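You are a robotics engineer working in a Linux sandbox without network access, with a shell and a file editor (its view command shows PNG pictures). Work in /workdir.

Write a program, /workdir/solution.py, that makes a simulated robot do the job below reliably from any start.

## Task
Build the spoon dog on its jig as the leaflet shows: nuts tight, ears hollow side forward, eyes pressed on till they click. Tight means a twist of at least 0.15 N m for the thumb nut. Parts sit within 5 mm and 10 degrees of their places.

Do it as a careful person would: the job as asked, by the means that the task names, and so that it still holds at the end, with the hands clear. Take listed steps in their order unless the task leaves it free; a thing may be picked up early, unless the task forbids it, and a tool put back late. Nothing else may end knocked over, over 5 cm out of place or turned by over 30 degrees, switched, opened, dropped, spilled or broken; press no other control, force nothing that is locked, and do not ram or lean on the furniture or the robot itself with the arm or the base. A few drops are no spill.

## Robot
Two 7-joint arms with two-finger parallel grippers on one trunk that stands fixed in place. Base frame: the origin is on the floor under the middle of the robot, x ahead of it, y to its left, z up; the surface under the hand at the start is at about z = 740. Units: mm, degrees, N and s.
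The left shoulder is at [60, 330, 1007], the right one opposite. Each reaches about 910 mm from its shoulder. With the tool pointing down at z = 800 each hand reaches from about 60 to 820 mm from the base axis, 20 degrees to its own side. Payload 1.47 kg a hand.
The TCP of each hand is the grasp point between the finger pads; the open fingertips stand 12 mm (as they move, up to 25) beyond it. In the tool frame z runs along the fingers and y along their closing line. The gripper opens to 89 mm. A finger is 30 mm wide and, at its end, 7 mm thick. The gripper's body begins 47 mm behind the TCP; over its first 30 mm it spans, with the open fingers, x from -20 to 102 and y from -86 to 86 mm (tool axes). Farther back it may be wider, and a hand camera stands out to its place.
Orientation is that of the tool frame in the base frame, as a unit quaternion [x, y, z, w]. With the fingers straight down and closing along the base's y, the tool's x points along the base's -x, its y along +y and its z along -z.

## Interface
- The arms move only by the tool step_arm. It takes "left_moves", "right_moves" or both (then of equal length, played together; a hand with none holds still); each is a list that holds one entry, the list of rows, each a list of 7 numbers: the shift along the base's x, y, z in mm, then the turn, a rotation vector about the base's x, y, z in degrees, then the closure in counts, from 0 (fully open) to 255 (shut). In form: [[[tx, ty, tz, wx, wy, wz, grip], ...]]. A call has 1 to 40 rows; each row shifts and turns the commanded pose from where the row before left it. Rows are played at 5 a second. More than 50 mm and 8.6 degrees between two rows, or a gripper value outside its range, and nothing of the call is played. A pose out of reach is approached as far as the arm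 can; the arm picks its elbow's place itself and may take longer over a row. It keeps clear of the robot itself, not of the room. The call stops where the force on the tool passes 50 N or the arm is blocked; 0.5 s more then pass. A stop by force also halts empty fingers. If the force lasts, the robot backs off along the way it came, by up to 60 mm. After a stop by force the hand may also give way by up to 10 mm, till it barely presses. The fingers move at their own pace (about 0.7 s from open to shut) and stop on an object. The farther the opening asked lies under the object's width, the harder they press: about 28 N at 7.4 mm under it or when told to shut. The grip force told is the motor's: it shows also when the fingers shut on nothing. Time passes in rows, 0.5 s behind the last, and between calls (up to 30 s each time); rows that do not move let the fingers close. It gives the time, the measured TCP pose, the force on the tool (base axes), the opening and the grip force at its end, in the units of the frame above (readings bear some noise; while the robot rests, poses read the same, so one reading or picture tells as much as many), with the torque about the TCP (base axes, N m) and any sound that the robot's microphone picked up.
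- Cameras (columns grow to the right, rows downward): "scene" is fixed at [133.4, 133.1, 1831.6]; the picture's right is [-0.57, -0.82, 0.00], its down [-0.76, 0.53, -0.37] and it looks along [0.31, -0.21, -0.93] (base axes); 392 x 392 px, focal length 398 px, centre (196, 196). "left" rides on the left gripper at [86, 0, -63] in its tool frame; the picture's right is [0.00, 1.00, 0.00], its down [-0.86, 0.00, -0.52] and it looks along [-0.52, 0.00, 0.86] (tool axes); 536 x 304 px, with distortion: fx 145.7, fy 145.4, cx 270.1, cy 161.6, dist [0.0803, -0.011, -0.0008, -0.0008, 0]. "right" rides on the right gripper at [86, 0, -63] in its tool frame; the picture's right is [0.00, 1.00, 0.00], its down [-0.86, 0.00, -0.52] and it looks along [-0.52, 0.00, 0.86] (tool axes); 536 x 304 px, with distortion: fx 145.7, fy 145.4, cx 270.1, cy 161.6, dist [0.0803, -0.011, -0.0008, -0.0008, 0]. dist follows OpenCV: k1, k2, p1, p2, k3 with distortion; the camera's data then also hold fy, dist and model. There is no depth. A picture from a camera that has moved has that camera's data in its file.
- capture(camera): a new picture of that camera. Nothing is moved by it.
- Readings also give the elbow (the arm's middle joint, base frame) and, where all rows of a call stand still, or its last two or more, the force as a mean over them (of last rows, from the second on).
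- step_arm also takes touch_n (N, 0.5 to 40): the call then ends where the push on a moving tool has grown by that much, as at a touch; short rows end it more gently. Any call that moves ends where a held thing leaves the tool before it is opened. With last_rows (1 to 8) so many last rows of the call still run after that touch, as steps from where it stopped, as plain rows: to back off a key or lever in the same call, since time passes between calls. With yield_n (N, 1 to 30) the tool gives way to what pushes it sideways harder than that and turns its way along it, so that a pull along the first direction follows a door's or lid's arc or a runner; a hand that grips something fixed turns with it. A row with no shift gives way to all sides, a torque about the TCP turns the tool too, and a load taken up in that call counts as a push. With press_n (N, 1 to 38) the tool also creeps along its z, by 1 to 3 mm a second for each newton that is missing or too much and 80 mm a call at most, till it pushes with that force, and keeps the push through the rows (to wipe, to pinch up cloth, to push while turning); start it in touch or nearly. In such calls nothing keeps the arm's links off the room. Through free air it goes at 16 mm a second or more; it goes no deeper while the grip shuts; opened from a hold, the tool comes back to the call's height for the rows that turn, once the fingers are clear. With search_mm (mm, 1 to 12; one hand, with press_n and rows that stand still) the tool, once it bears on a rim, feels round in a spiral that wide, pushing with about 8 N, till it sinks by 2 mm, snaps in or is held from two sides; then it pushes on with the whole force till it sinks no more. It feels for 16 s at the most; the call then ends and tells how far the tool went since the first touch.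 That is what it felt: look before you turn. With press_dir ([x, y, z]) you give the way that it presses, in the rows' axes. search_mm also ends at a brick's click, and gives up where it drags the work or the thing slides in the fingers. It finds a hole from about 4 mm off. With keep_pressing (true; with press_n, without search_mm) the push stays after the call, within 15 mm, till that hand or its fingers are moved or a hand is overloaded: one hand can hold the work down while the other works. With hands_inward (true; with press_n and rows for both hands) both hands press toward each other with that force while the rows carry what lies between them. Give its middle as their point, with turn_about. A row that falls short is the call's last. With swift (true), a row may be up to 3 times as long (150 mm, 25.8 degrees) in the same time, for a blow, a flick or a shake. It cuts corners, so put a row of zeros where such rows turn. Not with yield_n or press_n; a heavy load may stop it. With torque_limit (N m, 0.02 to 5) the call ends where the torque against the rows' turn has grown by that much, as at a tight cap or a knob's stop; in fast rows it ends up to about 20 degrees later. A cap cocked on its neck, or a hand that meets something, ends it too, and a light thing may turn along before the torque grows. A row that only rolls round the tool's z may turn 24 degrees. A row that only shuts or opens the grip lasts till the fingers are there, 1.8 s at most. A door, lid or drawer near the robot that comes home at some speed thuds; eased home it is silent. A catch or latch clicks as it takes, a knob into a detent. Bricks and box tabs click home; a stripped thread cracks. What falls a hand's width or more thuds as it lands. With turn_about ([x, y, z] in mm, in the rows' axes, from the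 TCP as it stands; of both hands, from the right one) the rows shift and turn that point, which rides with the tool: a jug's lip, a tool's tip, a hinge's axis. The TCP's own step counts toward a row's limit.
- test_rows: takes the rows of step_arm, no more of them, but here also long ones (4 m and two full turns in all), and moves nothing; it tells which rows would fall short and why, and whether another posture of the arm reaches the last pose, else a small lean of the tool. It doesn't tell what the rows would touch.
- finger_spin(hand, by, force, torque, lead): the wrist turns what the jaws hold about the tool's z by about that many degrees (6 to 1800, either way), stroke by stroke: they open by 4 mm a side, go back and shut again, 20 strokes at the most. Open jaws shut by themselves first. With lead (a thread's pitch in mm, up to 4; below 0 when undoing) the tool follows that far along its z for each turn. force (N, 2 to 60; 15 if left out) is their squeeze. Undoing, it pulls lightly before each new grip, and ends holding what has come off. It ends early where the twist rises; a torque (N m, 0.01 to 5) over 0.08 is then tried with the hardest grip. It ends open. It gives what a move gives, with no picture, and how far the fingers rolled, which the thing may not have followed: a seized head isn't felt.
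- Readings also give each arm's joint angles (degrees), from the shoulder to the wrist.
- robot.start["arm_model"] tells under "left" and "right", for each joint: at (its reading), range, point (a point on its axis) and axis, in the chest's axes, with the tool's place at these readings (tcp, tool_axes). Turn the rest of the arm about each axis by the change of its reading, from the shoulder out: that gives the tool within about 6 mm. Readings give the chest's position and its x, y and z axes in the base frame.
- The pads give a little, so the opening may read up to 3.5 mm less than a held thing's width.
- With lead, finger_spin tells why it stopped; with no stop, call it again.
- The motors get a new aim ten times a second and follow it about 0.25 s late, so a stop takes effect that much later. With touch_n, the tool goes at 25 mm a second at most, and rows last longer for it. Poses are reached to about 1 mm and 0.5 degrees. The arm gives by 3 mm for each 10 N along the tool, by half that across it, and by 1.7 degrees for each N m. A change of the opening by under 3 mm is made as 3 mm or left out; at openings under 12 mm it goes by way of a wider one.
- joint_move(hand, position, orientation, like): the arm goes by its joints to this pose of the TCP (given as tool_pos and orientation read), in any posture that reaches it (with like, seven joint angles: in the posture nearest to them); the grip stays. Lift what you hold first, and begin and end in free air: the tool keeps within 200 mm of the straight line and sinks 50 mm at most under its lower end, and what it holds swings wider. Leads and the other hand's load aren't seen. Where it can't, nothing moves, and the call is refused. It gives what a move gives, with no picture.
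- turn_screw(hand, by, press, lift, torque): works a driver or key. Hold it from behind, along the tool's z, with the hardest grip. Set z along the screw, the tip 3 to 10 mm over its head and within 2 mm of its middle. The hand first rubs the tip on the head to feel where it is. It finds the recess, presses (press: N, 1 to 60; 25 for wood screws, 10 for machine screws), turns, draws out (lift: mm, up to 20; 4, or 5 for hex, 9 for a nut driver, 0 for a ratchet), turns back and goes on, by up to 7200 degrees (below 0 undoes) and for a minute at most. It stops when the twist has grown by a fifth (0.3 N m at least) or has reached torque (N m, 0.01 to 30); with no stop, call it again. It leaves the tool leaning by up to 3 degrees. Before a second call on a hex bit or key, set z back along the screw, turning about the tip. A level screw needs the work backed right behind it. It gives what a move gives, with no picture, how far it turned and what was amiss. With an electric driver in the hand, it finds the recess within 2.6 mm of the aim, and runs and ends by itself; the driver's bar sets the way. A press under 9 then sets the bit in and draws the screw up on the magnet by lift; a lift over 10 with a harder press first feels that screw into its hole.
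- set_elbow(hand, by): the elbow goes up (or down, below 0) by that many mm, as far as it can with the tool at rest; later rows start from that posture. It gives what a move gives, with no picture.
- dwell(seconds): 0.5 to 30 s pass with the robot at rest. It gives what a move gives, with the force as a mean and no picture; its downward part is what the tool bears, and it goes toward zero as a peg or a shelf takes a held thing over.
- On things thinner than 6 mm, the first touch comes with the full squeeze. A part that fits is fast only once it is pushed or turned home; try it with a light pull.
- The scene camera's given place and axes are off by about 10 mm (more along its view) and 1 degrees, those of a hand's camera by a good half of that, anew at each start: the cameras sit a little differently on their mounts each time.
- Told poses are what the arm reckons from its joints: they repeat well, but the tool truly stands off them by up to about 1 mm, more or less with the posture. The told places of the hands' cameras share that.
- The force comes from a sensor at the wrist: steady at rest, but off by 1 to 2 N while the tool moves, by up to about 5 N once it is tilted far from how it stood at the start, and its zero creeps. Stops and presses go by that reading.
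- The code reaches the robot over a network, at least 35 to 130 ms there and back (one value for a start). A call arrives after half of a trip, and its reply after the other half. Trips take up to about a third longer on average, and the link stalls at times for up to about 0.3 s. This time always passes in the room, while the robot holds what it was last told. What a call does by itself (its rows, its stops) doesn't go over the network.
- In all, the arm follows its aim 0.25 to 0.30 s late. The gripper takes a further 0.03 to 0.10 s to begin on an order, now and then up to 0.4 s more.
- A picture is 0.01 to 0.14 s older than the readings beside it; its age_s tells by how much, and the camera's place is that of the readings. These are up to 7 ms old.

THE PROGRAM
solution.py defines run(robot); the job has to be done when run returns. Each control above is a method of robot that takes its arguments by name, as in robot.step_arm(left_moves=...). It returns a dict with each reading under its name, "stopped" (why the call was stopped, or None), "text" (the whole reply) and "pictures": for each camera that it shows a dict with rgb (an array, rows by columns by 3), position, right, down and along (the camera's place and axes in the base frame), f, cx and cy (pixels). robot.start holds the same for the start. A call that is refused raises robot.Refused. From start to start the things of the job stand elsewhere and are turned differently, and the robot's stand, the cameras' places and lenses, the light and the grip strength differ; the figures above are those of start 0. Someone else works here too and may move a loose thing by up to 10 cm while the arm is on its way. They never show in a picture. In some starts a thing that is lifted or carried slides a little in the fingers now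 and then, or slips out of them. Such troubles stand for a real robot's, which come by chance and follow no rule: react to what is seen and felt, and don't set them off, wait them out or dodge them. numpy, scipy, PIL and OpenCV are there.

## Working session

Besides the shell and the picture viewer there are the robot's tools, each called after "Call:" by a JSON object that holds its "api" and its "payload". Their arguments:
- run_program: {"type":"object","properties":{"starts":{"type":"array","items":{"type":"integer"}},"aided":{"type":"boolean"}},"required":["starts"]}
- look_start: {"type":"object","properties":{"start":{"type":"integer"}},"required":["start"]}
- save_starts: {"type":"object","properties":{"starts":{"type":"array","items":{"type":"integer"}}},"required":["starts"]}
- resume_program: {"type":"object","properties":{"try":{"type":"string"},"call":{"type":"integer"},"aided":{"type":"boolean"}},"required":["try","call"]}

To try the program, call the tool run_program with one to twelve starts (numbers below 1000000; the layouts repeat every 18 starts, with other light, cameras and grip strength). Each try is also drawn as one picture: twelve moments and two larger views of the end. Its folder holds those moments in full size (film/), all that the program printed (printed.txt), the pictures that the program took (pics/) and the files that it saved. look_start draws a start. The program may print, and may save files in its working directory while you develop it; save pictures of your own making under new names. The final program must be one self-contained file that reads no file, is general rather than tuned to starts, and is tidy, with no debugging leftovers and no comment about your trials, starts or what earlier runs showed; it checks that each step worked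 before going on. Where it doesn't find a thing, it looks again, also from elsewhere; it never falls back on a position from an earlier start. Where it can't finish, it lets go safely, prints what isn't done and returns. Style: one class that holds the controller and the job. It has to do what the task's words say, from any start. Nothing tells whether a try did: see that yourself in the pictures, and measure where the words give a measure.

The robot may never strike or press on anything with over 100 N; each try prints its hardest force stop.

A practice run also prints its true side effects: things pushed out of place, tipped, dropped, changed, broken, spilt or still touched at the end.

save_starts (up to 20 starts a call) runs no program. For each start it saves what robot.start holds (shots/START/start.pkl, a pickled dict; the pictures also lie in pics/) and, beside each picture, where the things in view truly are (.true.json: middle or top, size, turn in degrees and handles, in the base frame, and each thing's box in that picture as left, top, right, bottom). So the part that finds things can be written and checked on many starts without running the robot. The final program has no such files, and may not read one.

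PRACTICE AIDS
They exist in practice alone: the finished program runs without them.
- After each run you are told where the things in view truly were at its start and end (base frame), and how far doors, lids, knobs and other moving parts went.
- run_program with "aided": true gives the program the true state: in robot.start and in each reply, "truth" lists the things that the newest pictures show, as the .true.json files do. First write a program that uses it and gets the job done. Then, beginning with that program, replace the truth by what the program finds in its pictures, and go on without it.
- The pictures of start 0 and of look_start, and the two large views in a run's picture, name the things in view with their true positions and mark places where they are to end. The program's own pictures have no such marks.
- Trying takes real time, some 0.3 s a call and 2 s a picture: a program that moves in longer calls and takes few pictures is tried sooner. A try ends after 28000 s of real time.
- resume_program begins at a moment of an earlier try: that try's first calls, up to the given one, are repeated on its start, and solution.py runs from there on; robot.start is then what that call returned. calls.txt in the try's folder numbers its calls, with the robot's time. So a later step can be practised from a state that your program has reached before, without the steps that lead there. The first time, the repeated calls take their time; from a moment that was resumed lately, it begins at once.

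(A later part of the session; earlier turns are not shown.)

```bash
cd /workdir && cat src/j_job.py | sed -n 331,623p
```

```text
        tool = self.tool(hand)
        stopped = self.feel(hand, shift(0, 0, 4.5) @ tool, 2.2, 1.0)
        self.play(hand, self.still(hand, 4))
        rise, pull = self.tool(hand)[2, 3] - tool[2, 3], hanging - self.force(hand)[2]
        self.note("  thread", stopped, rise, pull)
        if pull > 1.0:
            self.feel(hand, shift(0, 0, -1) @ tool, pull, 1.0)
        return pull > 1.0 or stopped and rise < 3

    def insert(self, hand, step, goal):
        """Puts the held part on its seat, or as far as it goes by hand, from just over it."""
        over = shift(0, 0, step.entry + 14) @ goal @ inv(self.held[hand].in_hand)
        try:
            self.line(hand, over, shift(0, 0, -10) @ over, stride=2.5, rest=4)
            hanging = self.force(hand)[2]
            if not self.find_way_in(hand, step, goal) or step.finish == "rest" and not self.lower(hand, step, goal):
                raise Trouble(f"the {step.name} stays {self.off_seat(hand, goal)[2]:.1f} mm off its seat")
            if step.finish == "screw" and not self.start_thread(hand, hanging):
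                raise Trouble(f"the {step.name}'s thread hasn't caught")
        except Trouble:
            self.line(hand, shift(0, 0, over[2, 3] - self.tool(hand)[2, 3]) @ self.tool(hand), stride=5.0)
            raise

    def tighten(self, hand):
        """Spins a nut down its stud and tells whether it got tight."""
        for _ in range(5):
            reply = self.call("finger_spin", hand=hand, by=1800, force=20, torque=NUT_TORQUE, lead=PITCH)
            self.grip[hand] = counts(self.gap(hand))
            self.note("spin", reply.get("fingers rolled"), self.tool(hand)[:3, 3])
            if "torque asked for" in (reply["stopped"] or ""):
                return True
            if self.gap(hand) < 10:
                break
        return False

    def tighten_again(self, nut):
        """Goes back to a nut on its stud, spins it on and tells whether it got tight."""
        ways = [way for hand in HANDS for way in self.cheapest(hand, nut, False, nut.pose @ nut.likes, True)]
        if not ways:
            return False
        way = min(ways, key=lambda way: way.cost)
        target = way.poses[0] @ way.tool
        self.park(other(way.hand))
        self.set_gap(way.hand, opening(way.width))
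        pictures = self.come_up_to(way.hand, target, Z, 30)
        fits = [make_thing(NUT, shift(0, 0, rise) @ nut.pose) for rise in (0, 4, 8)]
        seen = max(fits, key=lambda each: fit(pictures, each, np.array([2, 2, 2, 0.5, 0.5, 1]), self.beside(nut)))
        self.feel(way.hand, shift(middle_of(seen) - middle_of(nut)) @ target, 5.0, 3.0)
        self.set_gap(way.hand, 0.0)
        tight = self.tighten(way.hand)
        self.let_go(way.hand, 35, way.width)
        return tight

    def press_till_click(self, hand, forces):
        """Presses ever harder, and gives way to the sideways force, which would cock an eye on its pin."""
        start, zero, given = self.tool(hand)[2, 3], self.force(hand), np.zeros(2)
        for force in forces:
            if not self.clicked() and start - self.tool(hand)[2, 3] < 3:
                aside = 0.7 * (self.force(hand) - zero)[:2].clip(-4, 4)
                self.press(hand, force, aside=aside)
                given += aside
                self.note("press", force, self.tool(hand)[2, 3] - start, self.force(hand) - zero)
        self.press(hand, 5, 12, -given)
        self.note("eased", self.tool(hand)[2, 3] - start, self.readings[hand + "_ft_force"])

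    def press_from_above(self, eye):
        """Presses an eye that sits on its pin home with the shut fingers' tips."""
        top = middle_of(eye) + (eye.middle[2] + finger_tip(0)) * Z
        tools, choices = np.array([facing(top, yaw) for yaw in range(0, 360, 15)]), []
        for hand in HANDS:
            points = self.obstacles(hand, eye, with_other=False)
            awkward = self.posture_cost(hand, shift(0, 0, 25) @ tools, thinned(points, 12.0))[0]
            awkward -= self.room(tools, 0, around(points, top)).clip(None, 3)
            choices.append((awkward.min(), hand, tools[awkward.argmin()]))
        _, hand, target = min(choices, key=lambda choice: choice[0])
        self.park(other(hand))
        self.set_gap(hand, 0.0)
        self.travel(hand, shift(0, 0, 25) @ target)
        self.line(hand, shift(0, 0, 8) @ target, stride=5.0)
        if self.feel(hand, shift(0, 0, -3) @ target, 3.0, 1.0):
            self.note("tips", self.tool(hand)[:3, 3] - target[:3, 3])
            self.press_till_click(hand, (15, 22, 28, 33, 38, 38))
        self.line(hand, shift(0, 0, 30) @ target, stride=6.0)
        self.set_gap(hand, 20.0)

    def clicked(self):
        """Whether an eye was heard to click on, and not to pop off since."""
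        heard = " ".join(self.sounds)
        return max(heard.rfind("snap"), heard.rfind("click")) > heard.rfind("pop")

    def mount(self, step, way):
        """Puts the part that a hand holds in its place, lets go and checks the result. Tells if it did: a part
        that has moved much in the fingers needs a new plan."""
        hand, thing, support = way.hand, way.thing, self.find(step.support)
        self.park(other(hand))
        like = inv(support.pose @ step.seat) @ way.poses[-1]
        pictures = self.come_up_to(hand, way.poses[-1] @ inv(thing.in_hand), Z, step.entry + 20)
        self.align(pictures, support)
        change = self.measure_hold(hand, pictures, self.agree_on(self.watch(hand), support))
        self.sounds, goal = [], support.pose @ step.seat @ like
        if len(thing.likes) > 1:
            goal = goal @ turn(Z, heading(inv(goal) @ thing.pose) * goal[2, 2])
        if change > 8 or change > 2.5 and not self.cheapest(hand, thing, False, goal[None], step.finish == "screw"):
            return False
        self.insert(hand, step, goal)
        if step.finish == "click":
            self.press_till_click(hand, (12, 18, 23, 28))
        self.held[hand], thing.placed, step.thing = None, True, thing
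        step.fast = self.tighten(hand) if step.finish == "screw" else step.finish == "rest" or self.clicked()
        thing.pose = support.pose @ step.seat
        self.let_go(hand, 35, thing.width)
        base, pictures = self.tool(hand), []
        for view in self.side_views(hand, base, Z):
            self.line(hand, base, view, rest=2)
            pictures.append(self.picture(hand))
        self.check(step, pictures)
        return True

    def shown_in_place(self, step, pictures):
        """How well the pictures bear out that a step's part is on its seat."""
        seen, others = make_thing(step.kind, step.thing.pose), [each for each in self.things if each is not step.thing]
        pivot = shift(seen.pose[:3, 3] + Z * (POST_TOP + 10) * (step.seat[2, 3] < 0))
        score = fit(pictures, seen, np.array([1.0, 1.0, 2.0, 2.5, 2.5, 2.5]), others, pivot, rounds=4)
        self.note("inspect", step.name, score, seen.marks, middle_of(seen) - middle_of(step.thing), untwist(inv(step.thing.pose) @ seen.pose)[3:] * 57.3)
        return score

    def check(self, step, pictures):
        """Makes sure that a step's part is in its place and fast. One that isn't to be seen there is looked for;
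        if it is nowhere else and was felt or heard to go home, it is taken to be hidden in its place."""
        thing = step.thing
        if self.shown_in_place(step, pictures) < 0.42 and self.shown_in_place(step, self.views_of(thing)) < 0.42:
            self.things.remove(thing)
            self.doubted.append(thing)
            try:
                self.recover(thing)
            finally:
                self.doubted.remove(thing)
                if thing.kind in self.missing() and (step.fast or step.finish == "click"):
                    self.things.append(thing)
            if thing not in self.things:
                step.thing = None
                raise Trouble(f"the {step.name} has come off")
            print(f"The {step.name} can't be made out in its place.")
        if step.finish == "click" and not step.fast:
            self.press_from_above(thing)
            step.fast = self.clicked()
        if step.finish == "screw" and not step.fast:
            step.fast = self.tighten_again(thing)
        if not step.fast:
            if step.finish == "click":
                thing.pose, thing.placed, thing.racked, step.thing = shift(0, 0, 1.2) @ thing.pose, False, True, None
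            raise Trouble(f"the {step.name} isn't fast")

    # ------------------------------------------------------------ the job

    def way_aside(self, thing):
        for rests in (usual_rests(thing), thing.rests):
            ways = list(itertools.islice(self.ways_aside(thing, rests), 3))
            if ways:
                return min(ways, key=lambda way: way.cost)
        raise Trouble(f"no way to set the {thing.name} aside")

    def way_to_clear(self, step):
        """The next move in setting aside what a hand holds to no purpose, or what lies where the dog is to stand."""
        things = [thing for thing in self.held.values() if thing and thing.kind is not step.kind]
        if not any(self.held.values()) and step in self.steps[:5]:
            things = [thing for thing in self.loose(NUT) + self.loose(EYE) if on_slab(middle_of(thing), self.jig, -4)]
        for thing in things:
            with contextlib.suppress(Trouble):
                return self.way_aside(thing)
            ways = [] if self.holder(thing) else list(self.nudges(thing))
            if ways:
                return min(ways, key=lambda way: way.cost)
        return None

    def loose(self, kind):
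        return [thing for thing in self.things if thing.kind is kind and not thing.placed]

    def recover(self, thing):
        """Looks for a thing that has gone from its place, and closely at all that turns up."""
        known = list(self.things)
        self.search([thing.kind], near=middle_of(thing))
        for found in [each for each in self.things if each not in known and each.grips and not each.racked]:
            self.look_closely(found)

    def fell_in_place(self, step, thing):
        """Whether a part that was lost over its seat has come down on it, or a nut on the dog near it."""
        seat = make_thing(step.kind, self.find(step.support).pose @ step.seat)
        reach = 70 if step.kind is NUT else 35
        if thing.kind is not step.kind or norm((middle_of(seat) - middle_of(thing))[:2]) > reach:
            return False
        pictures, fits = self.views_of(seat), []
        for rise in (0, step.entry / 2, step.entry):
            fits.append(make_thing(step.kind, shift(0, 0, rise) @ seat.pose))
            fits[-1].score = fit(pictures, fits[-1], np.array([1.5, 1.5, 2, 4, 4, 6]), self.things, rounds=4)
        seen = max(fits, key=lambda each: each.score)
        self.note("fell in place?", [(each.score, apart(step.kind, each.pose, seat.pose)) for each in fits])
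        if seen.score < 0.45 or (seen.pose - seat.pose)[2, 3] < -2.5:
            seen = perched_nut(pictures, middle_of(seat), self.things) if step.kind is NUT and pictures else None
            self.note("perched?", seen and (seen.score, seen.marks, middle_of(seen), seen.pose[:3, 2]))
            if not seen or seen.score < 0.36:
                return False
        seen.racked = True
        self.things.append(seen)
        if apart(step.kind, seen.pose, seat.pose) < (step.entry if step.finish == "screw" else 3):
            seen.pose, seen.placed, step.thing, step.fast = seat.pose, True, seen, step.finish == "rest"
        return True

    def next_way(self, step):
        """The next move toward a step's end."""
        for hand, thing in self.held.items():
            if thing and thing.misses >= MOST_MISSES:
                self.put_down(hand)
                raise Lost(thing, f"the {thing.name} was put down")
        for thing in self.loose(step.kind) if not any(self.held.values()) else ():
            upside_down = thing.kind in (NUT, EYE) and thing.pose[2, 2] < 0.9
            if (thing.score < 0.55 or upside_down) and not (thing.racked or thing.examined):
                self.look_closely(thing)
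        if not self.loose(step.kind):
            self.recover(make_thing(step.kind, self.jig.pose))
        things = [thing for thing in self.loose(step.kind) if self.holder(thing)] or self.loose(step.kind)
        if not things:
            raise Trouble(f"no {step.kind.name} is to be seen")
        return self.way_to_clear(step) or self.plan(sorted(things, key=lambda thing: -thing.pose[2, 2]), step)

    def do(self, step):
        """Does one step of the leaflet, with new tries after mishaps."""
        mishaps, lost = [], None
        for _ in range(60):
            way = None
            try:
                if lost:
                    thing, lost = lost, None
                    if not self.fell_in_place(step, thing):
                        self.recover(thing)
                if step.thing:
                    return self.check(step, [])
                way = self.next_way(step)
                if way.then != "mount" or not self.holder(way.thing):
                    self.carry_out(way)
                elif self.mount(step, way):
                    return
            except Trouble as trouble:
                self.note("TROUBLE", trouble)
                print(f"At the {step.name}: {trouble}.")
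                mishaps.append(str(trouble))
                if isinstance(trouble, Lost) and not self.holder(trouble.thing):
                    lost = trouble.thing
                    self.things.remove(lost)
                for thing in filter(None, self.held.values()):
                    thing.misses += 1 if way else MOST_MISSES
                if way and ("slipped" not in mishaps[-1] or mishaps.count(mishaps[-1]) > 1):
                    self.shunned.append(way)
                if len(mishaps) > 16 or not way and mishaps.count(mishaps[-1]) > 2:
                    break
        raise Trouble(f"the {step.name} can't be mounted: {mishaps[-1] if mishaps else 'too many moves'}")

    def prepare(self):
        pictures = self.find_the_jig()
        self.calibrate_cameras(pictures)
        self.search(self.missing(), pictures[6:])

    def last_look(self):
        """Checks once more the parts that no nut holds, and mounts again those that have come off."""
        for kinds in ((TAIL,), (EYE, EAR)):
            steps = [step for step in self.steps if step.kind in kinds]
            pictures = self.views_of(steps[0].thing, 150)
            for step in steps:
                if self.shown_in_place(step, pictures) < 0.42:
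                    self.do(step)

    def withdraw(self):
        """Sets down what a hand still holds and takes both hands away from the work."""
        for hand in sorted(HANDS, key=lambda hand: not self.held[hand]):
            try:
                if self.held[hand]:
                    self.put_down(hand)
                self.park(hand)
            except Trouble as trouble:
                print(f"The {hand} hand stays where it is: {trouble}.")

    def build(self):
        try:
            self.prepare()
            for step in self.steps:
                self.do(step)
            self.last_look()
        except Exception as trouble:
            self.note("STOPPED", traceback.format_exc())
            print(f"Stopped: {trouble}.")
        self.withdraw()
        left = [step.name for step in self.steps if not (step.thing and step.fast)]
        print("Not done: " + ", ".join(left) + "." if left else "The spoon dog is built.")
```

```bash
cd /workdir && cat src/h_robot.py
```

```text
# ---------------------------------------------------------------- the controller and the job

class Trouble(Exception):
    """A step didn't go as planned."""


class Blocked(Trouble):
    """A hand can't get where it is to go."""


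class Lost(Trouble):
    """A thing isn't where it was thought to be."""

    def __init__(self, thing, message):
        super().__init__(message)
        self.thing = thing


def facing(place, yaw=0.0, lean=0.0):
    """A tool pose with the fingers down, leaning that far away from the camera's side."""
    return shift(place) @ turn(Z, yaw) @ turn(Y, 180 - lean)


SLANTS = ((-0.7, 0.5, 1), (-0.2, -0.8, 1), (0.3, 0.3, 1))  # three sides from which to look at a thing


def other(hand):
    return HANDS[hand == "left"]


def viewpoints(target, distance):
    """Tool poses whose cameras show a point from about that far, and how far each view is from the ideal."""
    attitudes = [(lean, 0) for lean in (0, -20, 20, -40, 40, -60, -80)] + list(itertools.product((25, 60), (90, -90)))
    tools = np.array([facing(target, yaw, lean) @ turn(Z, roll)
                      for yaw in range(0, 360, 20) for lean, roll in attitudes])
    tilts, farther = np.array(list(itertools.product((0, 14, 28), (1.0, 1.25, 1.6, 2.2)))).T
    backs = np.array([shift(-apply(MOUNT, turn(X, tilt)[:3, 2] * length))
                      for tilt, length in zip(tilts, distance * farther)])
    return (tools[:, None] @ backs).reshape(-1, 4, 4), np.tile((tilts / 30) ** 2 + 4 * (farther - 1), len(tools))


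def from_side(wish, yaw=None):
    """A rating of views by how nearly they are from the wished direction, with the tool turned to that yaw."""
    def dislike(tools, sides):
        askew = 0 if yaw is None else angle(tools[:, :3, 0] * [1, 1, 0], facing((0, 0, 0), yaw)[:3, 0])
        return (angle(sides, wish) / 15) ** 2 + (askew / 40) ** 2
    return dislike


class SpoonDog:
    def __init__(self, robot):
        self.robot = robot
        self.readings = dict(robot.start)
        self.arms = {hand: make_arm(robot.start["arm_model"][hand], robot.start["chest position"]) for hand in HANDS}
        self.mounts = {hand: MOUNT.copy() for hand in HANDS}
        self.grip = {hand: 0.0 for hand in HANDS}
        self.held = {hand: None for hand in HANDS}
        self.trail = {hand: [] for hand in HANDS}
        self.things = []
        self.steps = leaflet_steps()
        self.jig = None
        self.sounds = []
        self.doubted = []
        self.shunned = []
        self.searches = 0
        self.unexplored = TALLEST_PART

    # ------------------------------------------------------------ readings and single calls

    def tool(self, hand):
        rotation = Rotation.from_quat(self.readings[hand + "_orientation"]).as_matrix()
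        return pose(rotation, self.readings[hand + "_tool_pos"])

    def joints(self, hand):
        """The arm's posture. Of the two sets of shoulder angles that give it, the one with less twist."""
        joints = np.array(self.readings[hand + "_joint angles"], float)
        if abs(joints[0]) + abs(joints[2]) > 180:
            joints[:3] = joints[0] % 360 - 180, -joints[1], joints[2] % 360 - 180
        return joints

    def gap(self, hand):
        return float(self.readings[hand + "_finger_gap"])

    def force(self, hand):
        """The force on the tool, as a mean where the last call ended at rest."""
        return np.array(self.readings.get(hand + "_mean force", self.readings[hand + "_ft_force"]), float)

    def call(self, control, **arguments):
        try:
            reply = getattr(self.robot, control)(**arguments)
        except self.robot.Refused as refusal:
            raise Trouble(f"{control} was refused: {refusal}") from refusal
        if "left_tool_pos" in reply or "right_tool_pos" in reply:
            self.readings = {**{key: value for key, value in self.readings.items() if "mean" not in key}, **reply}
            for hand, thing in self.held.items():
                if thing:
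                    thing.pose = self.tool(hand) @ thing.in_hand
        if reply.get("heard"):
            self.sounds.append(str(reply["heard"]))
            self.note("heard", reply["heard"])
        return reply

    def play(self, hand, rows, **options):
        """Plays rows with one hand and tells why they were stopped, if they were."""
        for first in range(0, len(rows), 40):
            stopped = self.call("step_arm", **{hand + "_moves": [rows[first:first + 40]]}, **options)["stopped"]
            dropped = "left the tool" in (stopped or "")
            for holder, thing in self.held.items():
                if thing and (dropped or self.gap(holder) < thing.gap - max(0.8, 0.3 * thing.gap)):
                    self.check_hold(holder)
            if stopped:
                return stopped
        return None

    def check_hold(self, hand):
        """Tells, once the fingers have come to rest, what has become of a thing that has moved between them."""
        thing = self.held[hand]
        self.call("step_arm", **{hand + "_moves": [self.still(hand, 2)]})
        thing.gap = self.gap(hand)
        if thing.gap < 0.8:
            self.held[hand] = None
            raise Lost(thing, f"the {thing.name} slipped out of the fingers")
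        thing.misses += MOST_MISSES
        raise Trouble(f"the {thing.name} has slid in the fingers")

    def still(self, hand, count=1):
        return [[0.0] * 6 + [self.grip[hand]]] * count

    def line(self, hand, *tools, stride=25.0, rest=1, **options):
        """Moves the tool straight through the poses."""
        for way in (tools, tools[-1:]):
            rows = rows_along([self.tool(hand), *way], self.grip[hand], stride)
            stopped = self.play(hand, rows + self.still(hand, rest), **options)
            miss = inv(tools[-1]) @ self.tool(hand)
            if stopped or norm(miss[:3, 3]) > 25 or turned(miss) > 8:
                break
            if norm(miss[:3, 3]) < 2 + stride / 6 and turned(miss) < 3:
                return
        raise Blocked(f"the {hand} hand didn't get where it was sent: {stopped or 'it fell short'}")

    def set_gap(self, hand, gap):
        if self.grip[hand] != counts(gap):
            self.grip[hand] = counts(gap)
            self.play(hand, self.still(hand))

    def picture(self, hand):
        shot = self.call("capture", camera=hand)["pictures"][hand]
        picture = make_picture(shot, hand, round(self.gap(hand), 1), self.mounts)
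        if self.held[hand]:
            picture.load = apply(self.held[hand].in_hand, self.held[hand].mesh.faces)
        return picture

    def feel(self, hand, target, force, stride=2.0, **options):
        """Moves the tool slowly to a pose and tells whether it met something on the way."""
        rows = rows_along([self.tool(hand), target], self.grip[hand], stride) + self.still(hand)
        return bool(self.play(hand, rows, touch_n=force, **options))

    # ------------------------------------------------------------ keeping clear

    def above_floor(self, tools, points):
        """For each tool pose, how far points that ride with the tool stay from the floor and the wall."""
        heights = tools[:, 2, :3] @ points.T + tools[:, 2, 3:]
        least = heights.min(1) - TABLE - self.unexplored
        if self.jig:
            wall = self.jig.pose[0, 3] + TABLE_TOP[0][1]
            least = np.minimum(least, wall - (tools[:, 0, :3] @ points.T + tools[:, 0, 3:]).max(1))
        rows, columns = np.nonzero((heights < TABLE + 40) & (least > 0)[:, None])
        low = (tools[rows, :3, :3] @ points[columns, :, None])[..., 0] + tools[rows, :3, 3]
        np.minimum.at(least, rows, low[:, 2] - floor_under(low, self.things))
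        return least

    def obstacles(self, hand, skip=None, with_other=True):
        """Points on all that a hand has to keep clear of."""
        points = [apply(thing.pose, thing.points) for thing in self.things + self.doubted
                  if thing not in (skip, self.held[hand])]
        if with_other:
            points.append(apply(self.tool(other(hand)), hand_points(round(self.gap(other(hand))))))
        return np.concatenate(points + [TRUNK])

    def room(self, tools, gap, points):
        """For each tool pose, how far the hand stays from the floor, which it may graze, and from the points."""
        clear = self.above_floor(tools, hand_points(round(gap))) + 1.0
        free = clear > 0
        clear[free] = np.minimum(clear[free], hand_clearance(tools[free], gap, points))
        return clear

    def load_room(self, hand, tools, points):
        """For each tool pose, how far what the hand holds stays from the floor and from the points."""
        if not self.held[hand]:
            return np.full(len(tools), np.inf)
        load = apply(self.held[hand].in_hand, thinned(self.held[hand].points, 4.0))
        nearest = cKDTree(points).query(apply(tools, load), distance_upper_bound=30)[0].min(1)
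        return np.minimum(nearest, self.above_floor(tools, load))

    def tool_room(self, hand, tools):
        """For each tool pose, how far the hand as it is, and what it holds, stay from all else."""
        points = self.obstacles(hand)
        near = cKDTree(tools[:, :3, 3]).query(points, distance_upper_bound=300)[0]
        points = np.concatenate([points[near < 60], thinned(points[(near >= 60) & (near < 300)], 6.0), TRUNK[:1]])
        return np.minimum(self.room(tools, self.gap(hand), points), self.load_room(hand, tools, points))

    def arm_room(self, hand, joints, points):
        """For each posture, how far the arm's links stay from the table and the points."""
        middles, radii = link_balls(self.arms[hand], joints)
        distance = np.minimum(cKDTree(points).query(middles, distance_upper_bound=130)[0], middles[..., 2] - TABLE)
        return (distance - radii).min(1)

    def between_arms(self, hand, joints, their_joints):
        """For postures of both arms, how far the links of one stay from the links of the other."""
        middles, radii = link_balls(self.arms[hand], joints)
        theirs = link_balls(self.arms[other(hand)], their_joints)[0]
        return (norm(middles[:, :, None] - theirs[:, None]) - radii - radii[:, None]).min((1, 2))

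    def link_room(self, hand, joints):
        """For each posture, how far the arm's links stay from all else, and its hand from the other arm's links."""
        tools, theirs = forward(self.arms[hand], joints)[0], self.joints(other(hand))[None]
        middles, radii = link_balls(self.arms[other(hand)], theirs)
        to_hand = hand_distance(apply(inv(tools), middles[0]).reshape(-1, 3), self.gap(hand)).reshape(len(tools), -1)
        return np.min([self.arm_room(hand, joints, thinned(self.obstacles(hand)[:-len(TRUNK)], 10.0)),
                       self.between_arms(hand, joints, theirs), (to_hand - radii).min(1)], 0)

    def posture_cost(self, hand, tools, points):
        """How awkward each tool pose is for the arm; infinite out of reach or with a link at the points."""
        if not len(tools):
            return np.zeros(0), np.zeros((0, 7))
        joints, awkward = inverse(self.arms[hand], tools)
        return np.where(self.arm_room(hand, joints, points) > 0, awkward, np.inf), joints

    # ------------------------------------------------------------ longer moves

    def lifted(self, hand, joints, height):
        """A posture with the tool about that much higher, drawn in toward the shoulder."""
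        if not height:
            return joints
        arm = self.arms[hand]
        tool = forward(arm, joints[None])[0]
        inward = (arm.point[0] - tool[0, :3, 3]) * [1, 1, 0]
        tool[0, :3, 3] += height * (Z + unit(inward) * np.clip((norm(inward) - 450) / 300, 0, 0.7))
        result = inverse(arm, tool, joints, 10)[0][0]
        result[6] = joints[6]
        return result

    def detours(self, hand, start, goal):
        """Ways between two postures, each as the postures to pass: first straight or over the things, where an empty
        hand clears all that may stand on the table, then back the way it came, then round the things. A load may
        also keep low till it is near."""
        arm, chance = self.arms[hand], np.random.default_rng(len(self.shunned))
        ends = forward(arm, np.array([start, goal]))[0]
        span = (ends[1] - ends[0])[:3, 3] * [1, 1, 0]
        rises = [(0, 0), (0, 50), (50, 0), (50, 50), (50, 120), (120, 50), (120, 120), (200, 200), (280, 280)]
        if norm(span) > 130 and not self.held[hand]:
            lowest = [apply(T, hand_points(round(self.gap(hand))))[:, 2].min() for T in ends]
            rises.insert(0, np.maximum(0, TABLE + TALLEST_PART + 20 - np.array(lowest)))
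        for back, (first, last) in itertools.product((0, 70), rises):
            out, before = inverse(arm, ends @ shift(0, 0, -back), np.array([start, goal]), 8)[0]
            yield [start, out, self.lifted(hand, out, first), self.lifted(hand, before, last), before, goal]
        for short, bearing, rise in itertools.product((100, 150, 200), (0, -35, 35, -70, 70), (8, 35)):
            if self.held[hand] and norm(span) > short + 20:
                move = span - short * apply(turn(Z, bearing), unit(span)) + rise * Z
                moves = np.outer([0.25, 0.5, 0.75, 1, 1], move) + np.outer([0.6, 0.4, 0.2, 0, 0], rise * Z)
                moves[-1, 2] = max(rise, (ends[1] - ends[0])[2, 3])
                passed, awkward = inverse(arm, np.array([shift(move) for move in moves]) @ ends[0], start, 14)
                if np.isfinite(awkward).all() and np.abs(np.diff([start, *passed], axis=0)).max() < 60:
                    yield [start, *passed, goal]
        back = []
        for stops in self.trail[hand][::-1]:
            back += stops[::-1]
            for rise in (0, 150):
                yield [start, *back, self.lifted(hand, back[-1], rise), self.lifted(hand, goal, rise), goal]
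        for _ in range(60):
            backs = np.array([shift(0, 0, -length) for length in chance.uniform(0, 90, 2)])
            steps = chance.normal((-40, 0.25 * arm.point[0, 1], 50), 80, (2, 3)) * chance.uniform(0.3, 1.3, (2, 1))
            near = inverse(arm, ends @ backs, np.array([start, goal]), 8)[0]
            far, awkward = inverse(arm, np.array([shift(step) for step in steps]) @ ends @ backs, near, 12)
            if np.isfinite(awkward).all() and np.abs(far - near).max() < 120:
                yield [start, near[0], far[0], far[1], near[1], goal]

    def path_through(self, hand, stops):
        """The postures and tool poses on the way through some postures, and how far the tool has come at each."""
        steps = [int((np.abs(b - a) * [3, 3, 2, 2, 1.3, 1.3, 0.8]).max() / 3) + 1 for a, b in zip(stops, stops[1:])]
        joints = np.vstack([np.linspace(a, b, count + 1) for a, b, count in zip(stops, stops[1:], steps)])
        tools = forward(self.arms[hand], joints)[0]
        along = np.concatenate([[0], np.cumsum(norm(np.diff(tools[:, :3, 3], axis=0)))])
        return Record(stops=stops, joints=joints, tools=tools, along=along)

    def route(self, hand, goal, slack):
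        """A clear path to a posture, which may be tighter than wished by `slack` mm. A load is carried low and away
        from the table's rim."""
        paths = (self.path_through(hand, stops) for stops in self.detours(hand, self.joints(hand), goal))
        if self.held[hand]:
            load = apply(self.held[hand].in_hand, self.held[hand].middle[None])

            def risk(path):
                return fall_risk(apply(path.tools[1:], load)[:, 0], self.jig) @ np.diff(path.along)

            paths = itertools.chain(sorted(itertools.islice(paths, 48), key=risk), paths)
        best, most = None, -slack
        for number, path in enumerate(paths):
            clear = np.minimum(self.tool_room(hand, path.tools), self.link_room(hand, path.joints) + 12)
            wanted = np.minimum(clear[0] + 0.15 * path.along, clear[-1] + 0.15 * (path.along[-1] - path.along))
            spare = (clear - wanted.clip(None, 20)).min()
            if spare > most and (spare > -1.5 or clear.min() > min(4, clear[0] - 1, clear[-1] - 1)):
                best, most, path.clear = path, spare, clear
            if best and most > -1.5 - 0.2 * max(0, number - 24):
                break
        self.note("route", hand, number, most if best else "none")
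        if not best:
            raise Blocked(f"no clear way for the {hand} hand")
        return best

    def travel(self, hand, target, rest=1, slack=np.inf):
        """Takes the tool to a pose by a clear way, feeling along where that is tight, and the elbow up to where it
        was planned."""
        goal, awkward = inverse(self.arms[hand], target[None])
        if not np.isfinite(awkward[0]):
            raise Blocked(f"out of the {hand} hand's reach")
        path = self.route(hand, goal[0], slack)
        tools, self.trail[hand] = path.tools, self.trail[hand][-2:] + [path.stops]
        off_start, off_end = self.tool(hand)[:3, 3] - tools[0, :3, 3], target[:3, 3] - tools[-1, :3, 3]
        tools[:, :3, 3] += np.linspace(off_start, off_end, len(tools))
        tools[-1], tight = target, maximum_filter(path.clear < 8, 7)
        for stretch in np.split(np.arange(len(tools)), np.flatnonzero(np.diff(tight)) + 1):
            if tight[stretch[0]]:
                self.note("tight", hand, path.clear[stretch].min(), path.along[stretch[[0, -1]]], path.along[-1])
                self.line(hand, *tools[stretch], stride=6.0, rest=rest, touch_n=12)
            else:
                self.line(hand, *tools[stretch], stride=24.0 if self.held[hand] else 42.0, rest=rest)
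        planned, elbow = forward(self.arms[hand], np.array([goal[0], self.joints(hand)]))[1][:, 3]
        if norm(planned - elbow) > 60 and planned[2] - elbow[2] > 10:
            self.call("set_elbow", hand=hand, by=planned[2] - elbow[2])
            self.note("elbow", hand, planned - elbow, planned - forward(self.arms[hand], self.joints(hand)[None])[1][0, 3], (inv(target) @ self.tool(hand))[:3, 3])
            self.line(hand, target, rest=rest)

    def rest_pose(self, hand):
        joints = np.append(REST_POSTURE[:6], self.joints(hand)[6].clip(-120, 120))
        return forward(self.arms[hand], joints[None])[0][0]

    def parked(self, hand):
        off = inv(self.rest_pose(hand)) @ self.tool(hand)
        return norm(off[:3, 3]) < 80 and angle(off[:3, 2], Z) < 25

    def park(self, hand):
        """Takes a hand out of the other's way."""
        if not self.parked(hand):
            self.travel(hand, self.rest_pose(hand), 0)
        self.trail[hand] = []

    # ------------------------------------------------------------ looking about

    def look_at(self, hand, target, distance, dislike, margin=20.0):
        """A picture of a point from about that far. `dislike` rates tool poses and the sides from which they look."""
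        tools, cost = viewpoints(target, distance)
        cost = cost + dislike(tools, unit((tools @ MOUNT)[:, :3, 3] - target))
        points, joints, tries = thinned(self.obstacles(hand, with_other=False), 8.0), np.zeros((len(tools), 7)), 0
        total = np.full(len(tools), np.inf)
        groups = np.array_split(np.argsort(cost), 24)
        for group, later in zip(groups, [cost[group[0]] for group in groups[1:]] + [np.inf]):
            group = group[self.tool_room(hand, tools[group]) >= margin]
            if len(group):
                awkward, joints[group] = self.posture_cost(hand, tools[group], points)
                way = (np.abs(joints[group] - self.joints(hand)) * [1, 1, 1, 1, 1, 1, 0.6]).max(1)
                tight = np.maximum(0, 45 - self.link_room(hand, joints[group]))
                total[group] = np.where(tight < 42, cost[group] + awkward + way / 60 + (tight / 20) ** 2, np.inf)
            while total.min() < later + 2 and tries < 6:
                best, tries = total.argmin(), tries + 1
                try:
                    self.travel(hand, tools[best], 2, 8.0 if tries < 5 else np.inf)
                    return self.picture(hand)
                except Blocked:
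                    total[np.abs(joints - joints[best]).max(1) < 30] = np.inf
        raise Blocked(f"the {hand} hand can't look at {np.round(target)}")

    def find_the_jig(self):
        """Finds the jig and the leaflet from high above, and the cameras' rough places on the hands."""
        pictures = []
        for spots in ([(370, 40, -10), (440, 170, 10), (380, 320, 35)], [(520, 150, 60), (300, 100, 0)]):
            for hand, side in zip(HANDS, (1, -1)):
                self.park(other(hand))
                for x, y, yaw in spots:
                    self.travel(hand, facing((x, side * y + 50, 1070), side * yaw))
                    pictures.append(self.picture(hand))
                self.mounts[hand] = mount_by_fingers([picture for picture in pictures if picture.hand == hand])
            found = find_jig(pictures)
            if found is not None:
                self.jig = make_thing(JIG, found)
                self.things += [self.jig, make_thing(LEAFLET, find_leaflet(pictures, self.jig))]
                return pictures
        raise Trouble("the jig isn't to be seen")

    def calibrate_cameras(self, pictures):
        """Looks at the jig from several sides with each hand and fits the cameras' poses."""
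        for hand, side in zip(HANDS[::-1], (-1, 1)):
            self.park(other(hand))
            for wish, yaw, gap in (((-0.5, 0.6, 1), 50, OPEN), ((-0.7, -0.5, 1), 110, 50), ((0.1, -0.1, 1), 190, 20),
                                   ((0, 0.5, 1), 270, OPEN)):
                self.set_gap(hand, gap)
                dislike = from_side(np.multiply(wish, [1, side, 1]), side * yaw)
                pictures.append(self.look_at(hand, middle_of(self.jig) - 40 * Z, 235, dislike, 25.0))
        poses = []
        for hand in HANDS:
            own = [picture for picture in pictures if picture.hand == hand]
            jig = make_thing(JIG, self.jig.pose)
            fit(own[-4:], jig, np.array([6, 6, 4, 0.3, 0.3, 1.5]))
            score = calibrate(own, jig, np.array([4, 4, 1.5, 0.1, 0.1, 1]))
            self.note("calibration", hand, score, untwist(inv(MOUNT) @ self.mounts[hand]) * [1, 1, 1, 57.3, 57.3, 57.3], jig.pose[:3, 3], heading(jig.pose))
            if score < 0.3:
                raise Trouble(f"the {hand} camera's pictures don't fit the jig")
            poses.append(jig.pose)
        self.jig.pose = poses[0] @ twist(untwist(inv(poses[0]) @ poses[1]) / 2)

    def survey(self, spots, distance, wish):
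        """Pictures of the table from above each of the spots."""
        pictures = []
        for hand in sorted(HANDS, key=self.parked):
            shoulders = np.array([self.arms[each].point[0] for each in (hand, other(hand))])
            for spot in spots:
                if norm(shoulders - spot).argmin() == 0:
                    with contextlib.suppress(Blocked):
                        self.park(other(hand))
                        pictures.append(self.look_at(hand, spot, distance, from_side(wish)))
        return pictures

    def table_spots(self):
        offsets = [(-150, 380), (30, 380), (200, 360), (0, 190), (-160, 190), (-160, 0), (-160, -190), (0, -190),
                   (190, -270), (190, -400), (20, -380), (-150, -380)]
        return [self.jig.pose[:3, 3] + (x, y - 13, -12) for x, y in offsets]

    def find(self, kind):
        return next((thing for thing in self.things if thing.kind is kind), None)

    def missing(self):
        """The kinds of the parts that the job needs and whose places aren't known."""
        kinds = [step.kind for step in self.steps]
        for thing in self.things:
            if thing.kind in kinds:
                kinds.remove(thing.kind)
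        return kinds

    def gone(self, pictures, thing):
        """Whether a loose thing is missing from pictures that should show it."""
        close = [picture for picture in nearest_pictures(pictures, thing, 4)
                 if norm(camera(picture)[:3, 3] - middle_of(thing)) < 400]
        seen, others = make_thing(thing.kind, thing.pose), [each for each in self.things if each is not thing]
        score = fit(close, seen, np.array([1.5, 1.5, 0.5, 0.2, 0.2, 1.0]), others)
        self.note("absent?", thing.name, score, thing.score, len(close), seen.marks)
        return len(close) > 1 and seen.marks > 12 and score < min(0.33, 0.55 * thing.score)

    def follow_board(self, pictures, kind):
        """Finds a board anew. If it has been moved, what lay on it is forgotten."""
        old = self.find(kind)
        new = find_board(pictures, kind, self.jig, [thing for thing in self.things if thing.slab and thing is not old])
        if new and old:
            score = fit(nearest_pictures(pictures, old, 5), make_thing(kind, old.pose), np.full(6, 0.3), search=False)
            self.note("board", kind.name, apart(kind, old.pose, new.pose), new.score, score)
            if apart(kind, old.pose, new.pose) < 3 or new.score < 1.15 * score:
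                return
            self.things = [thing for thing in self.things if self.holder(thing) or not on_slab(middle_of(thing), old)]
        self.things += filter(None, [new])

    def take_stock(self, pictures, least):
        """Finds in the pictures the boards and parts whose places aren't known. Returns the doubtful finds."""
        for kind in (SPOON_BOARD, FITTINGS_BOARD):
            self.follow_board(pictures, kind)
        self.things = [thing for thing in self.things
                       if not thing.grips or thing.placed or self.holder(thing) or not self.gone(pictures, thing)]
        for board, kind, place, leans in RACKS:
            if kind in self.missing() and self.find(board):
                fits = [make_thing(kind, self.find(board).pose @ place @ turn(Y, lean)) for lean in leans]
                if all(norm(middle_of(fits[0]) - middle_of(each)) > 15 for each in self.things if each.kind is kind):
                    close, doubt = nearest_pictures(pictures, fits[0], 4), np.array([1.3, 1.3, 0.5, 1.5, 1.5, 1.5])
                    for thing in fits:
                        thing.score, thing.racked = fit(close, thing, doubt, self.things), True
                    self.things += [thing for thing in [max(fits, key=lambda thing: thing.score)] if thing.score > 0.33]
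        (x0, x1), (y0, y1) = TABLE_TOP
        doubtful = []
        for black, height in ((False, TALLEST_PART + 4), (True, 35)):
            kinds = [kind for kind in self.missing() if (kind.colour == BLACK) == black]
            if kinds:
                corner = self.jig.pose[:3, 3] * [1, 1, 0] + TABLE * Z
                found, others = find_parts(pictures, self.jig, self.things, kinds, corner + (x0 - 8, y0 - 8, -2),
                                           corner + (x1, y1 + 8, height), least)
                self.things += found
                doubtful += others
                self.note("found", [(thing.name, round(thing.score, 2), middle_of(thing).round()) for thing in found])
        return [thing for thing in doubtful if thing.kind in self.missing()]

    def views_of(self, thing, distance=130):
        return [picture for wish in SLANTS for picture in self.survey([middle_of(thing)], distance, wish)]

    def look_closely(self, thing):
        """Takes a thing's pose anew from close by, whichever way up it lies, and forgets it if it isn't there."""
        pictures, thing.examined = self.views_of(thing), True
        if pictures:
            seen = reconsidered(pictures, self.jig, thing, [each for each in self.things if each is not thing])
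            self.note("closely", thing.name, thing.score, seen.score, middle_of(seen), "up", seen.pose[2, :3], "moved", apart(thing.kind, thing.pose, seen.pose))
            thing.pose, thing.score = seen.pose, seen.score
            self.things = [each for each in self.things if each is thing or each.placed or not each.grips
                           or each.score > 1.5 * thing.score or not overlaps(each, [thing])]
            if thing.score < 0.25 and thing in self.things:
                self.things.remove(thing)

    def search(self, kinds, pictures=(), near=None):
        """Looks for what is missing till these kinds are found: near a place if one is given, then all over the
        table, then closer."""
        pictures, doubtful = list(pictures), []
        above = Z + 0.3 * (self.searches > 0) * turn(Z, 110 * self.searches)[:3, 0] - 0.15 * X
        self.searches += 1
        for stage in range(near is None, 4):
            if stage == 0:
                corners = ((-70, -70), (60, -60), (60, 60), (-70, 70))
                pictures += self.survey([near * [1, 1, 0] + (x, y, TABLE) for x, y in corners], 230, above)
            elif stage == 1:
                for hand in [hand for hand in HANDS if self.gap(hand) < 1 and not any(self.held.values())]:
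                    with contextlib.suppress(Trouble):
                        self.shake_out(hand)
                self.unexplored = TALLEST_PART
                pictures += self.survey(self.table_spots(), 260, above)
            else:
                for wish in SLANTS:
                    pictures += self.survey([middle_of(thing) for thing in doubtful[:3]], 130, wish)
            doubtful = self.take_stock(pictures, 0.4 if stage < 3 else 0.27)
            if not any(kind in self.missing() for kind in kinds):
                break
            self.unexplored = 45.0 if all(kind in (NUT, EYE, SPACER) for kind in self.missing()) else TALLEST_PART
        self.unexplored = 0.0

    def note(self, *words):
        pass
```

```bash
cd /workdir && cat cl; ./cl 038_start54 777 830 left | cut -c1-200
```

```text
#!/usr/bin/env python3
import sys,re
run,a,b,h=sys.argv[1],int(sys.argv[2]),int(sys.argv[3]),sys.argv[4]
for l in open(f'/workdir/runs/{run}/calls.log'):
    n=int(l.split()[0])
    if a<=n<=b:
        P=l.split('\\n'); print(P[0].split('clock')[0][:75],*[x.replace(h+'_','') for x in P[1:] if re.match(h+'_(tool_pos|ft_force|finger_gap)',x) or not re.match('left|right|chest',x)])
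778 step_arm {} " tool_pos: [593.9, 42.6, 881.2] ft_force: [-0.2, -0.6, 0.5] finger_gap: 0.0
780 step_arm {} " tool_pos: [441.0, 52.7, 881.0] ft_force: [-0.1, -0.4, 0.4] finger_gap: 0.0
782 step_arm {} " tool_pos: [352.5, 465.5, 1087.3] ft_force: [-0.1, -0.3, 0.3] finger_gap: 0.0
783 set_elbow {'hand': 'left', 'by': np.float64(27.15885956528996)} ' tool_pos: [352.7, 465.3, 1087.2] ft_force: [0.0, -0.1, 0.4] finger_gap: 0.0
784 step_arm {} " tool_pos: [351.9, 467.8, 1088.2] ft_force: [-0.1, -0.3, 0.3] finger_gap: 0.0
785 step_arm {} " tool_pos: [352.1, 467.8, 1088.2] ft_force: [0.0, -0.2, 0.5] finger_gap: 0.0
787 step_arm {} " tool_pos: [352.3, 467.6, 1088.2] ft_force: [-0.3, -0.3, 0.3] finger_gap: 0.0
789 step_arm {} " tool_pos: [352.3, 467.6, 1088.1] ft_force: [0.0, -0.2, 0.4] finger_gap: 0.0
791 step_arm {} " tool_pos: [352.5, 467.5, 1088.4] ft_force: [0.1, -0.4, 0.4] finger_gap: 0.0
792 set_elbow {'hand': 'right', 'by': np.float64(59.253920258661765)} ' tool_pos: [352.4, 467.5, 1088.3] ft_force: [0.0, -0.4, 0.2] finger_gap: 0.0
793 step_arm {} " tool_pos: [352.4, 467.5, 1088.4] ft_force: [0.0, -0.4, 0.3] finger_gap: 0.0
795 step_arm {} " tool_pos: [352.3, 467.6, 1088.4] ft_force: [0.0, -0.4, 0.1] finger_gap: 0.0
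796 set_elbow {'hand': 'right', 'by': np.float64(32.90778248371339)} ' tool_pos: [352.4, 467.5, 1088.3] ft_force: [-0.1, -0.3, 0.2] finger_gap: 0.0
797 step_arm {} " tool_pos: [352.4, 467.5, 1088.4] ft_force: [-0.1, -0.1, 0.2] finger_gap: 0.0
799 step_arm {} " tool_pos: [352.4, 467.5, 1088.4] ft_force: [-0.1, -0.3, 0.4] finger_gap: 0.0
800 set_elbow {'hand': 'right', 'by': np.float64(22.347889405302112)} ' tool_pos: [352.3, 467.5, 1088.3] ft_force: [0.0, -0.3, 0.3] finger_gap: 0.0
801 step_arm {} " tool_pos: [352.4, 467.5, 1088.4] ft_force: [-0.2, -0.1, 0.2] finger_gap: 0.0
803 step_arm {} " tool_pos: [352.4, 467.6, 1088.4] ft_force: [0.0, -0.4, 0.2] finger_gap: 0.0
804 set_elbow {'hand': 'right', 'by': np.float64(36.51051796437173)} ' tool_pos: [352.4, 467.5, 1088.4] ft_force: [-0.1, -0.3, 0.4] finger_gap: 0.0
805 step_arm {} " tool_pos: [352.4, 467.5, 1088.4] ft_force: [-0.1, -0.3, 0.5] finger_gap: 0.0
807 step_arm {} " tool_pos: [352.3, 467.5, 1088.3] ft_force: [-0.1, -0.3, 0.2] finger_gap: 0.0
808 set_elbow {'hand': 'right', 'by': np.float64(10.763818253520185)} ' tool_pos: [352.5, 467.5, 1088.4] ft_force: [0.0, -0.2, 0.5] finger_gap: 0.0
809 step_arm {} " tool_pos: [352.4, 467.5, 1088.3] ft_force: [0.1, -0.1, 0.5] finger_gap: 0.0
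810 step_arm {} " tool_pos: [588.0, 101.0, 921.1] ft_force: [-0.2, -0.2, 0.4] finger_gap: 0.0
812 step_arm {} " tool_pos: [458.4, 112.4, 921.4] ft_force: [0.1, -0.4, 0.4] finger_gap: 0.0
814 step_arm {} " tool_pos: [379.3, 412.8, 926.7] ft_force: [0.1, -0.5, 0.2] finger_gap: 0.0
816 step_arm {} " tool_pos: [559.8, 412.5, 925.4] ft_force: [0.0, -0.3, 0.0] finger_gap: 0.0
818 step_arm {} " tool_pos: [685.4, 430.6, 900.5] ft_force: [-0.1, -0.4, 0.3] finger_gap: 0.0
820 step_arm {} " tool_pos: [498.0, 270.4, 900.9] ft_force: [0.1, -0.3, 0.2] finger_gap: 0.0
822 step_arm {} " tool_pos: [367.1, 222.1, 925.7] ft_force: [0.1, -0.4, 0.3] finger_gap: 0.0
824 step_arm {} " tool_pos: [363.6, 29.1, 925.8] ft_force: [0.1, -0.2, 0.4] finger_gap: 0.0
826 step_arm {} " tool_pos: [352.6, 466.1, 1087.7] ft_force: [0.5, -0.6, 0.1] finger_gap: 0.0
827 step_arm {} " tool_pos: [353.0, 466.9, 1088.2] ft_force: [0.1, -0.4, 0.6] finger_gap: 0.0
829 step_arm {} " tool_pos: [353.0, 466.7, 1088.1] ft_force: [-0.1, -0.3, 0.6] finger_gap: 0.0
```

```bash
cd /workdir && ./cl 038_start54 830 976 left | grep -v set_elbow | awk '{print $1,$2,$6,$7,$8,$9,$10,$11,$12,$13,$14,$15}' | cut -c1-120 | awk 'NR%2==0' | head -70; cat runs/038_start54/log.txt | tail -30 | cut -c1-200
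```

```text
833 step_arm [352.9, 466.7, 1088.1] ft_force: [0.1, -0.2, 0.4] finger_gap: 0.0 
837 step_arm [352.9, 466.7, 1088.1] ft_force: [0.0, -0.5, 0.4] finger_gap: 0.0 
841 step_arm [352.9, 466.7, 1088.1] ft_force: [0.0, -0.2, 0.5] finger_gap: 0.0 
845 step_arm [352.9, 466.7, 1088.1] ft_force: [0.2, -0.2, 0.3] finger_gap: 0.0 
849 step_arm [352.9, 466.7, 1088.1] ft_force: [-0.1, -0.5, 0.3] finger_gap: 0.0 
853 step_arm [352.9, 466.7, 1088.1] ft_force: [-0.1, -0.2, 0.6] finger_gap: 0.0 
856 step_arm [640.4, 187.4, 835.7] ft_force: [0.2, -0.3, 0.3] finger_gap: 0.0 
860 step_arm [351.9, 467.0, 1087.7] ft_force: [0.1, -0.3, 0.3] finger_gap: 0.0 
863 step_arm [352.7, 466.3, 1087.5] ft_force: [0.2, -0.4, 0.5] finger_gap: 0.0 
867 step_arm [353.0, 466.4, 1087.6] ft_force: [-0.1, -0.2, 0.6] finger_gap: 0.0 
871 step_arm [353.0, 466.4, 1087.6] ft_force: [0.1, -0.3, 0.4] finger_gap: 0.0 
874 step_arm [569.4, 266.0, 830.1] ft_force: [0.0, -0.3, 0.0] finger_gap: 0.0 
877 step_arm [353.3, 466.9, 1088.2] ft_force: [-0.1, -0.3, 0.4] finger_gap: 0.0 
881 step_arm [353.8, 466.5, 1088.1] ft_force: [0.2, -0.3, 0.4] finger_gap: 0.0 
885 step_arm [353.8, 466.4, 1088.1] ft_force: [0.1, -0.2, 0.6] finger_gap: 0.0 
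889 step_arm [353.8, 466.5, 1088.1] ft_force: [0.2, -0.4, 0.3] finger_gap: 0.0 
893 step_arm [353.8, 466.6, 1088.1] ft_force: [0.2, -0.5, 0.5] finger_gap: 0.0 
897 step_arm [353.8, 466.5, 1088.0] ft_force: [0.1, -0.5, 0.4] finger_gap: 0.0 
901 step_arm [353.8, 466.4, 1088.1] ft_force: [0.3, -0.6, 0.4] finger_gap: 0.0 
905 step_arm [353.8, 466.5, 1088.0] ft_force: [0.3, -0.4, 0.4] finger_gap: 0.0 
909 step_arm [353.9, 466.4, 1087.9] ft_force: [0.4, -0.3, 0.2] finger_gap: 0.0 
912 step_arm [420.5, 110.9, 874.0] ft_force: [0.1, -0.2, 0.4] finger_gap: 0.0 
915 step_arm [335.1, 387.8, 899.7] ft_force: [0.4, -0.3, 0.5] finger_gap: 0.0 
919 step_arm [651.7, 435.0, 909.4] ft_force: [0.0, -0.5, 0.6] finger_gap: 0.0 
923 step_arm [372.3, 232.9, 926.6] ft_force: [0.4, -0.3, 0.5] finger_gap: 0.0 
927 step_arm [353.3, 465.7, 1087.4] ft_force: [0.1, -0.2, 0.5] finger_gap: 0.0 
930 step_arm [353.3, 465.7, 1087.5] ft_force: [0.3, -0.5, 0.4] finger_gap: 0.0 
934 step_arm [353.3, 465.7, 1087.5] ft_force: [0.3, -0.3, 0.2] finger_gap: 0.0 
938 step_arm [353.3, 465.7, 1087.5] ft_force: [0.2, -0.4, 0.2] finger_gap: 0.0 
942 step_arm [353.3, 465.9, 1087.6] ft_force: [0.4, -0.4, 0.4] finger_gap: 0.0 
946 step_arm [353.3, 465.7, 1087.6] ft_force: [0.4, -0.3, 0.5] finger_gap: 0.0 
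950 step_arm [353.3, 465.8, 1087.5] ft_force: [0.2, 0.0, 0.4] finger_gap: 0.0 
954 step_arm [353.2, 465.9, 1087.6] ft_force: [0.2, -0.1, 0.3] finger_gap: 0.0 
958 step_arm [353.3, 465.8, 1087.5] ft_force: [0.3, -0.2, 0.4] finger_gap: 0.0 
962 step_arm [353.3, 465.7, 1087.5] ft_force: [0.3, -0.4, 0.4] finger_gap: 0.0 
965 step_arm [353.3, 465.8, 1087.6] ft_force: [0.4, -0.2, 0.4] finger_gap: 0.0 
969 step_arm [353.2, 465.9, 1087.5] ft_force: [0.2, 0.1, 0.5] finger_gap: 0.0 
973 step_arm [353.3, 465.8, 1087.6] ft_force: [0.4, -0.2, 0.5] finger_gap: 0.0 
[904 t2222 c57 p41] board spoon board 0.32 0.62 0.67
[904 t2222 c58 p41] board fittings board 3.09 0.59 0.65
[904 t2222 c73 p41] found ()
[904 t2222 c73 p41] TROUBLE no eye is to be seen
[913 t2259 c75 p45] board spoon board 0.48 0.54 0.61
[913 t2259 c75 p45] board fittings board 2.71 0.45 0.57
[913 t2259 c80 p45] found ()
[913 t2259 c80 p45] tight left -0.72 [0.0 21.7] 325.89
[939 t2300 c82 p57] board spoon board 0.88 0.63 0.66
[939 t2300 c83 p57] board fittings board 3.12 0.65 0.67
[939 t2300 c90 p57] found ()
[957 t2343 c92 p66] board spoon board 0.88 0.63 0.66
[957 t2343 c93 p66] board fittings board 2.92 0.61 0.63
[957 t2343 c102 p66] found ()
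[976 t2400 c107 p75] board spoon board 0.88 0.63 0.66
[976 t2400 c108 p75] board fittings board 2.83 0.62 0.62
[976 t2400 c118 p75] found ()
[976 t2400 c118 p75] TROUBLE no eye is to be seen
[976 t2400 c118 p75] STOPPED Traceback (most recent call last):
  File "/workdir/tmp/x6.py", line 5, in go
    for step in [s for s in d.steps if not s.thing][:int(mode)]: d.do(step)
                                                                 ~~~~^^^^^^
  File "/workdir/harness.py", line 49, in do
    return super().do(step)
           ~~~~~~~~~~^^^^^^
  File "/workdir/dog.py", line 2902, in do
    raise Trouble(f"the {step.name} can't be mounted: {mishaps[-1] if mishaps else 'too many moves'}")
dog.Trouble: the right eye can't be mounted: no eye is to be seen

[976 t2400 c118 p75] END 212 MB
```

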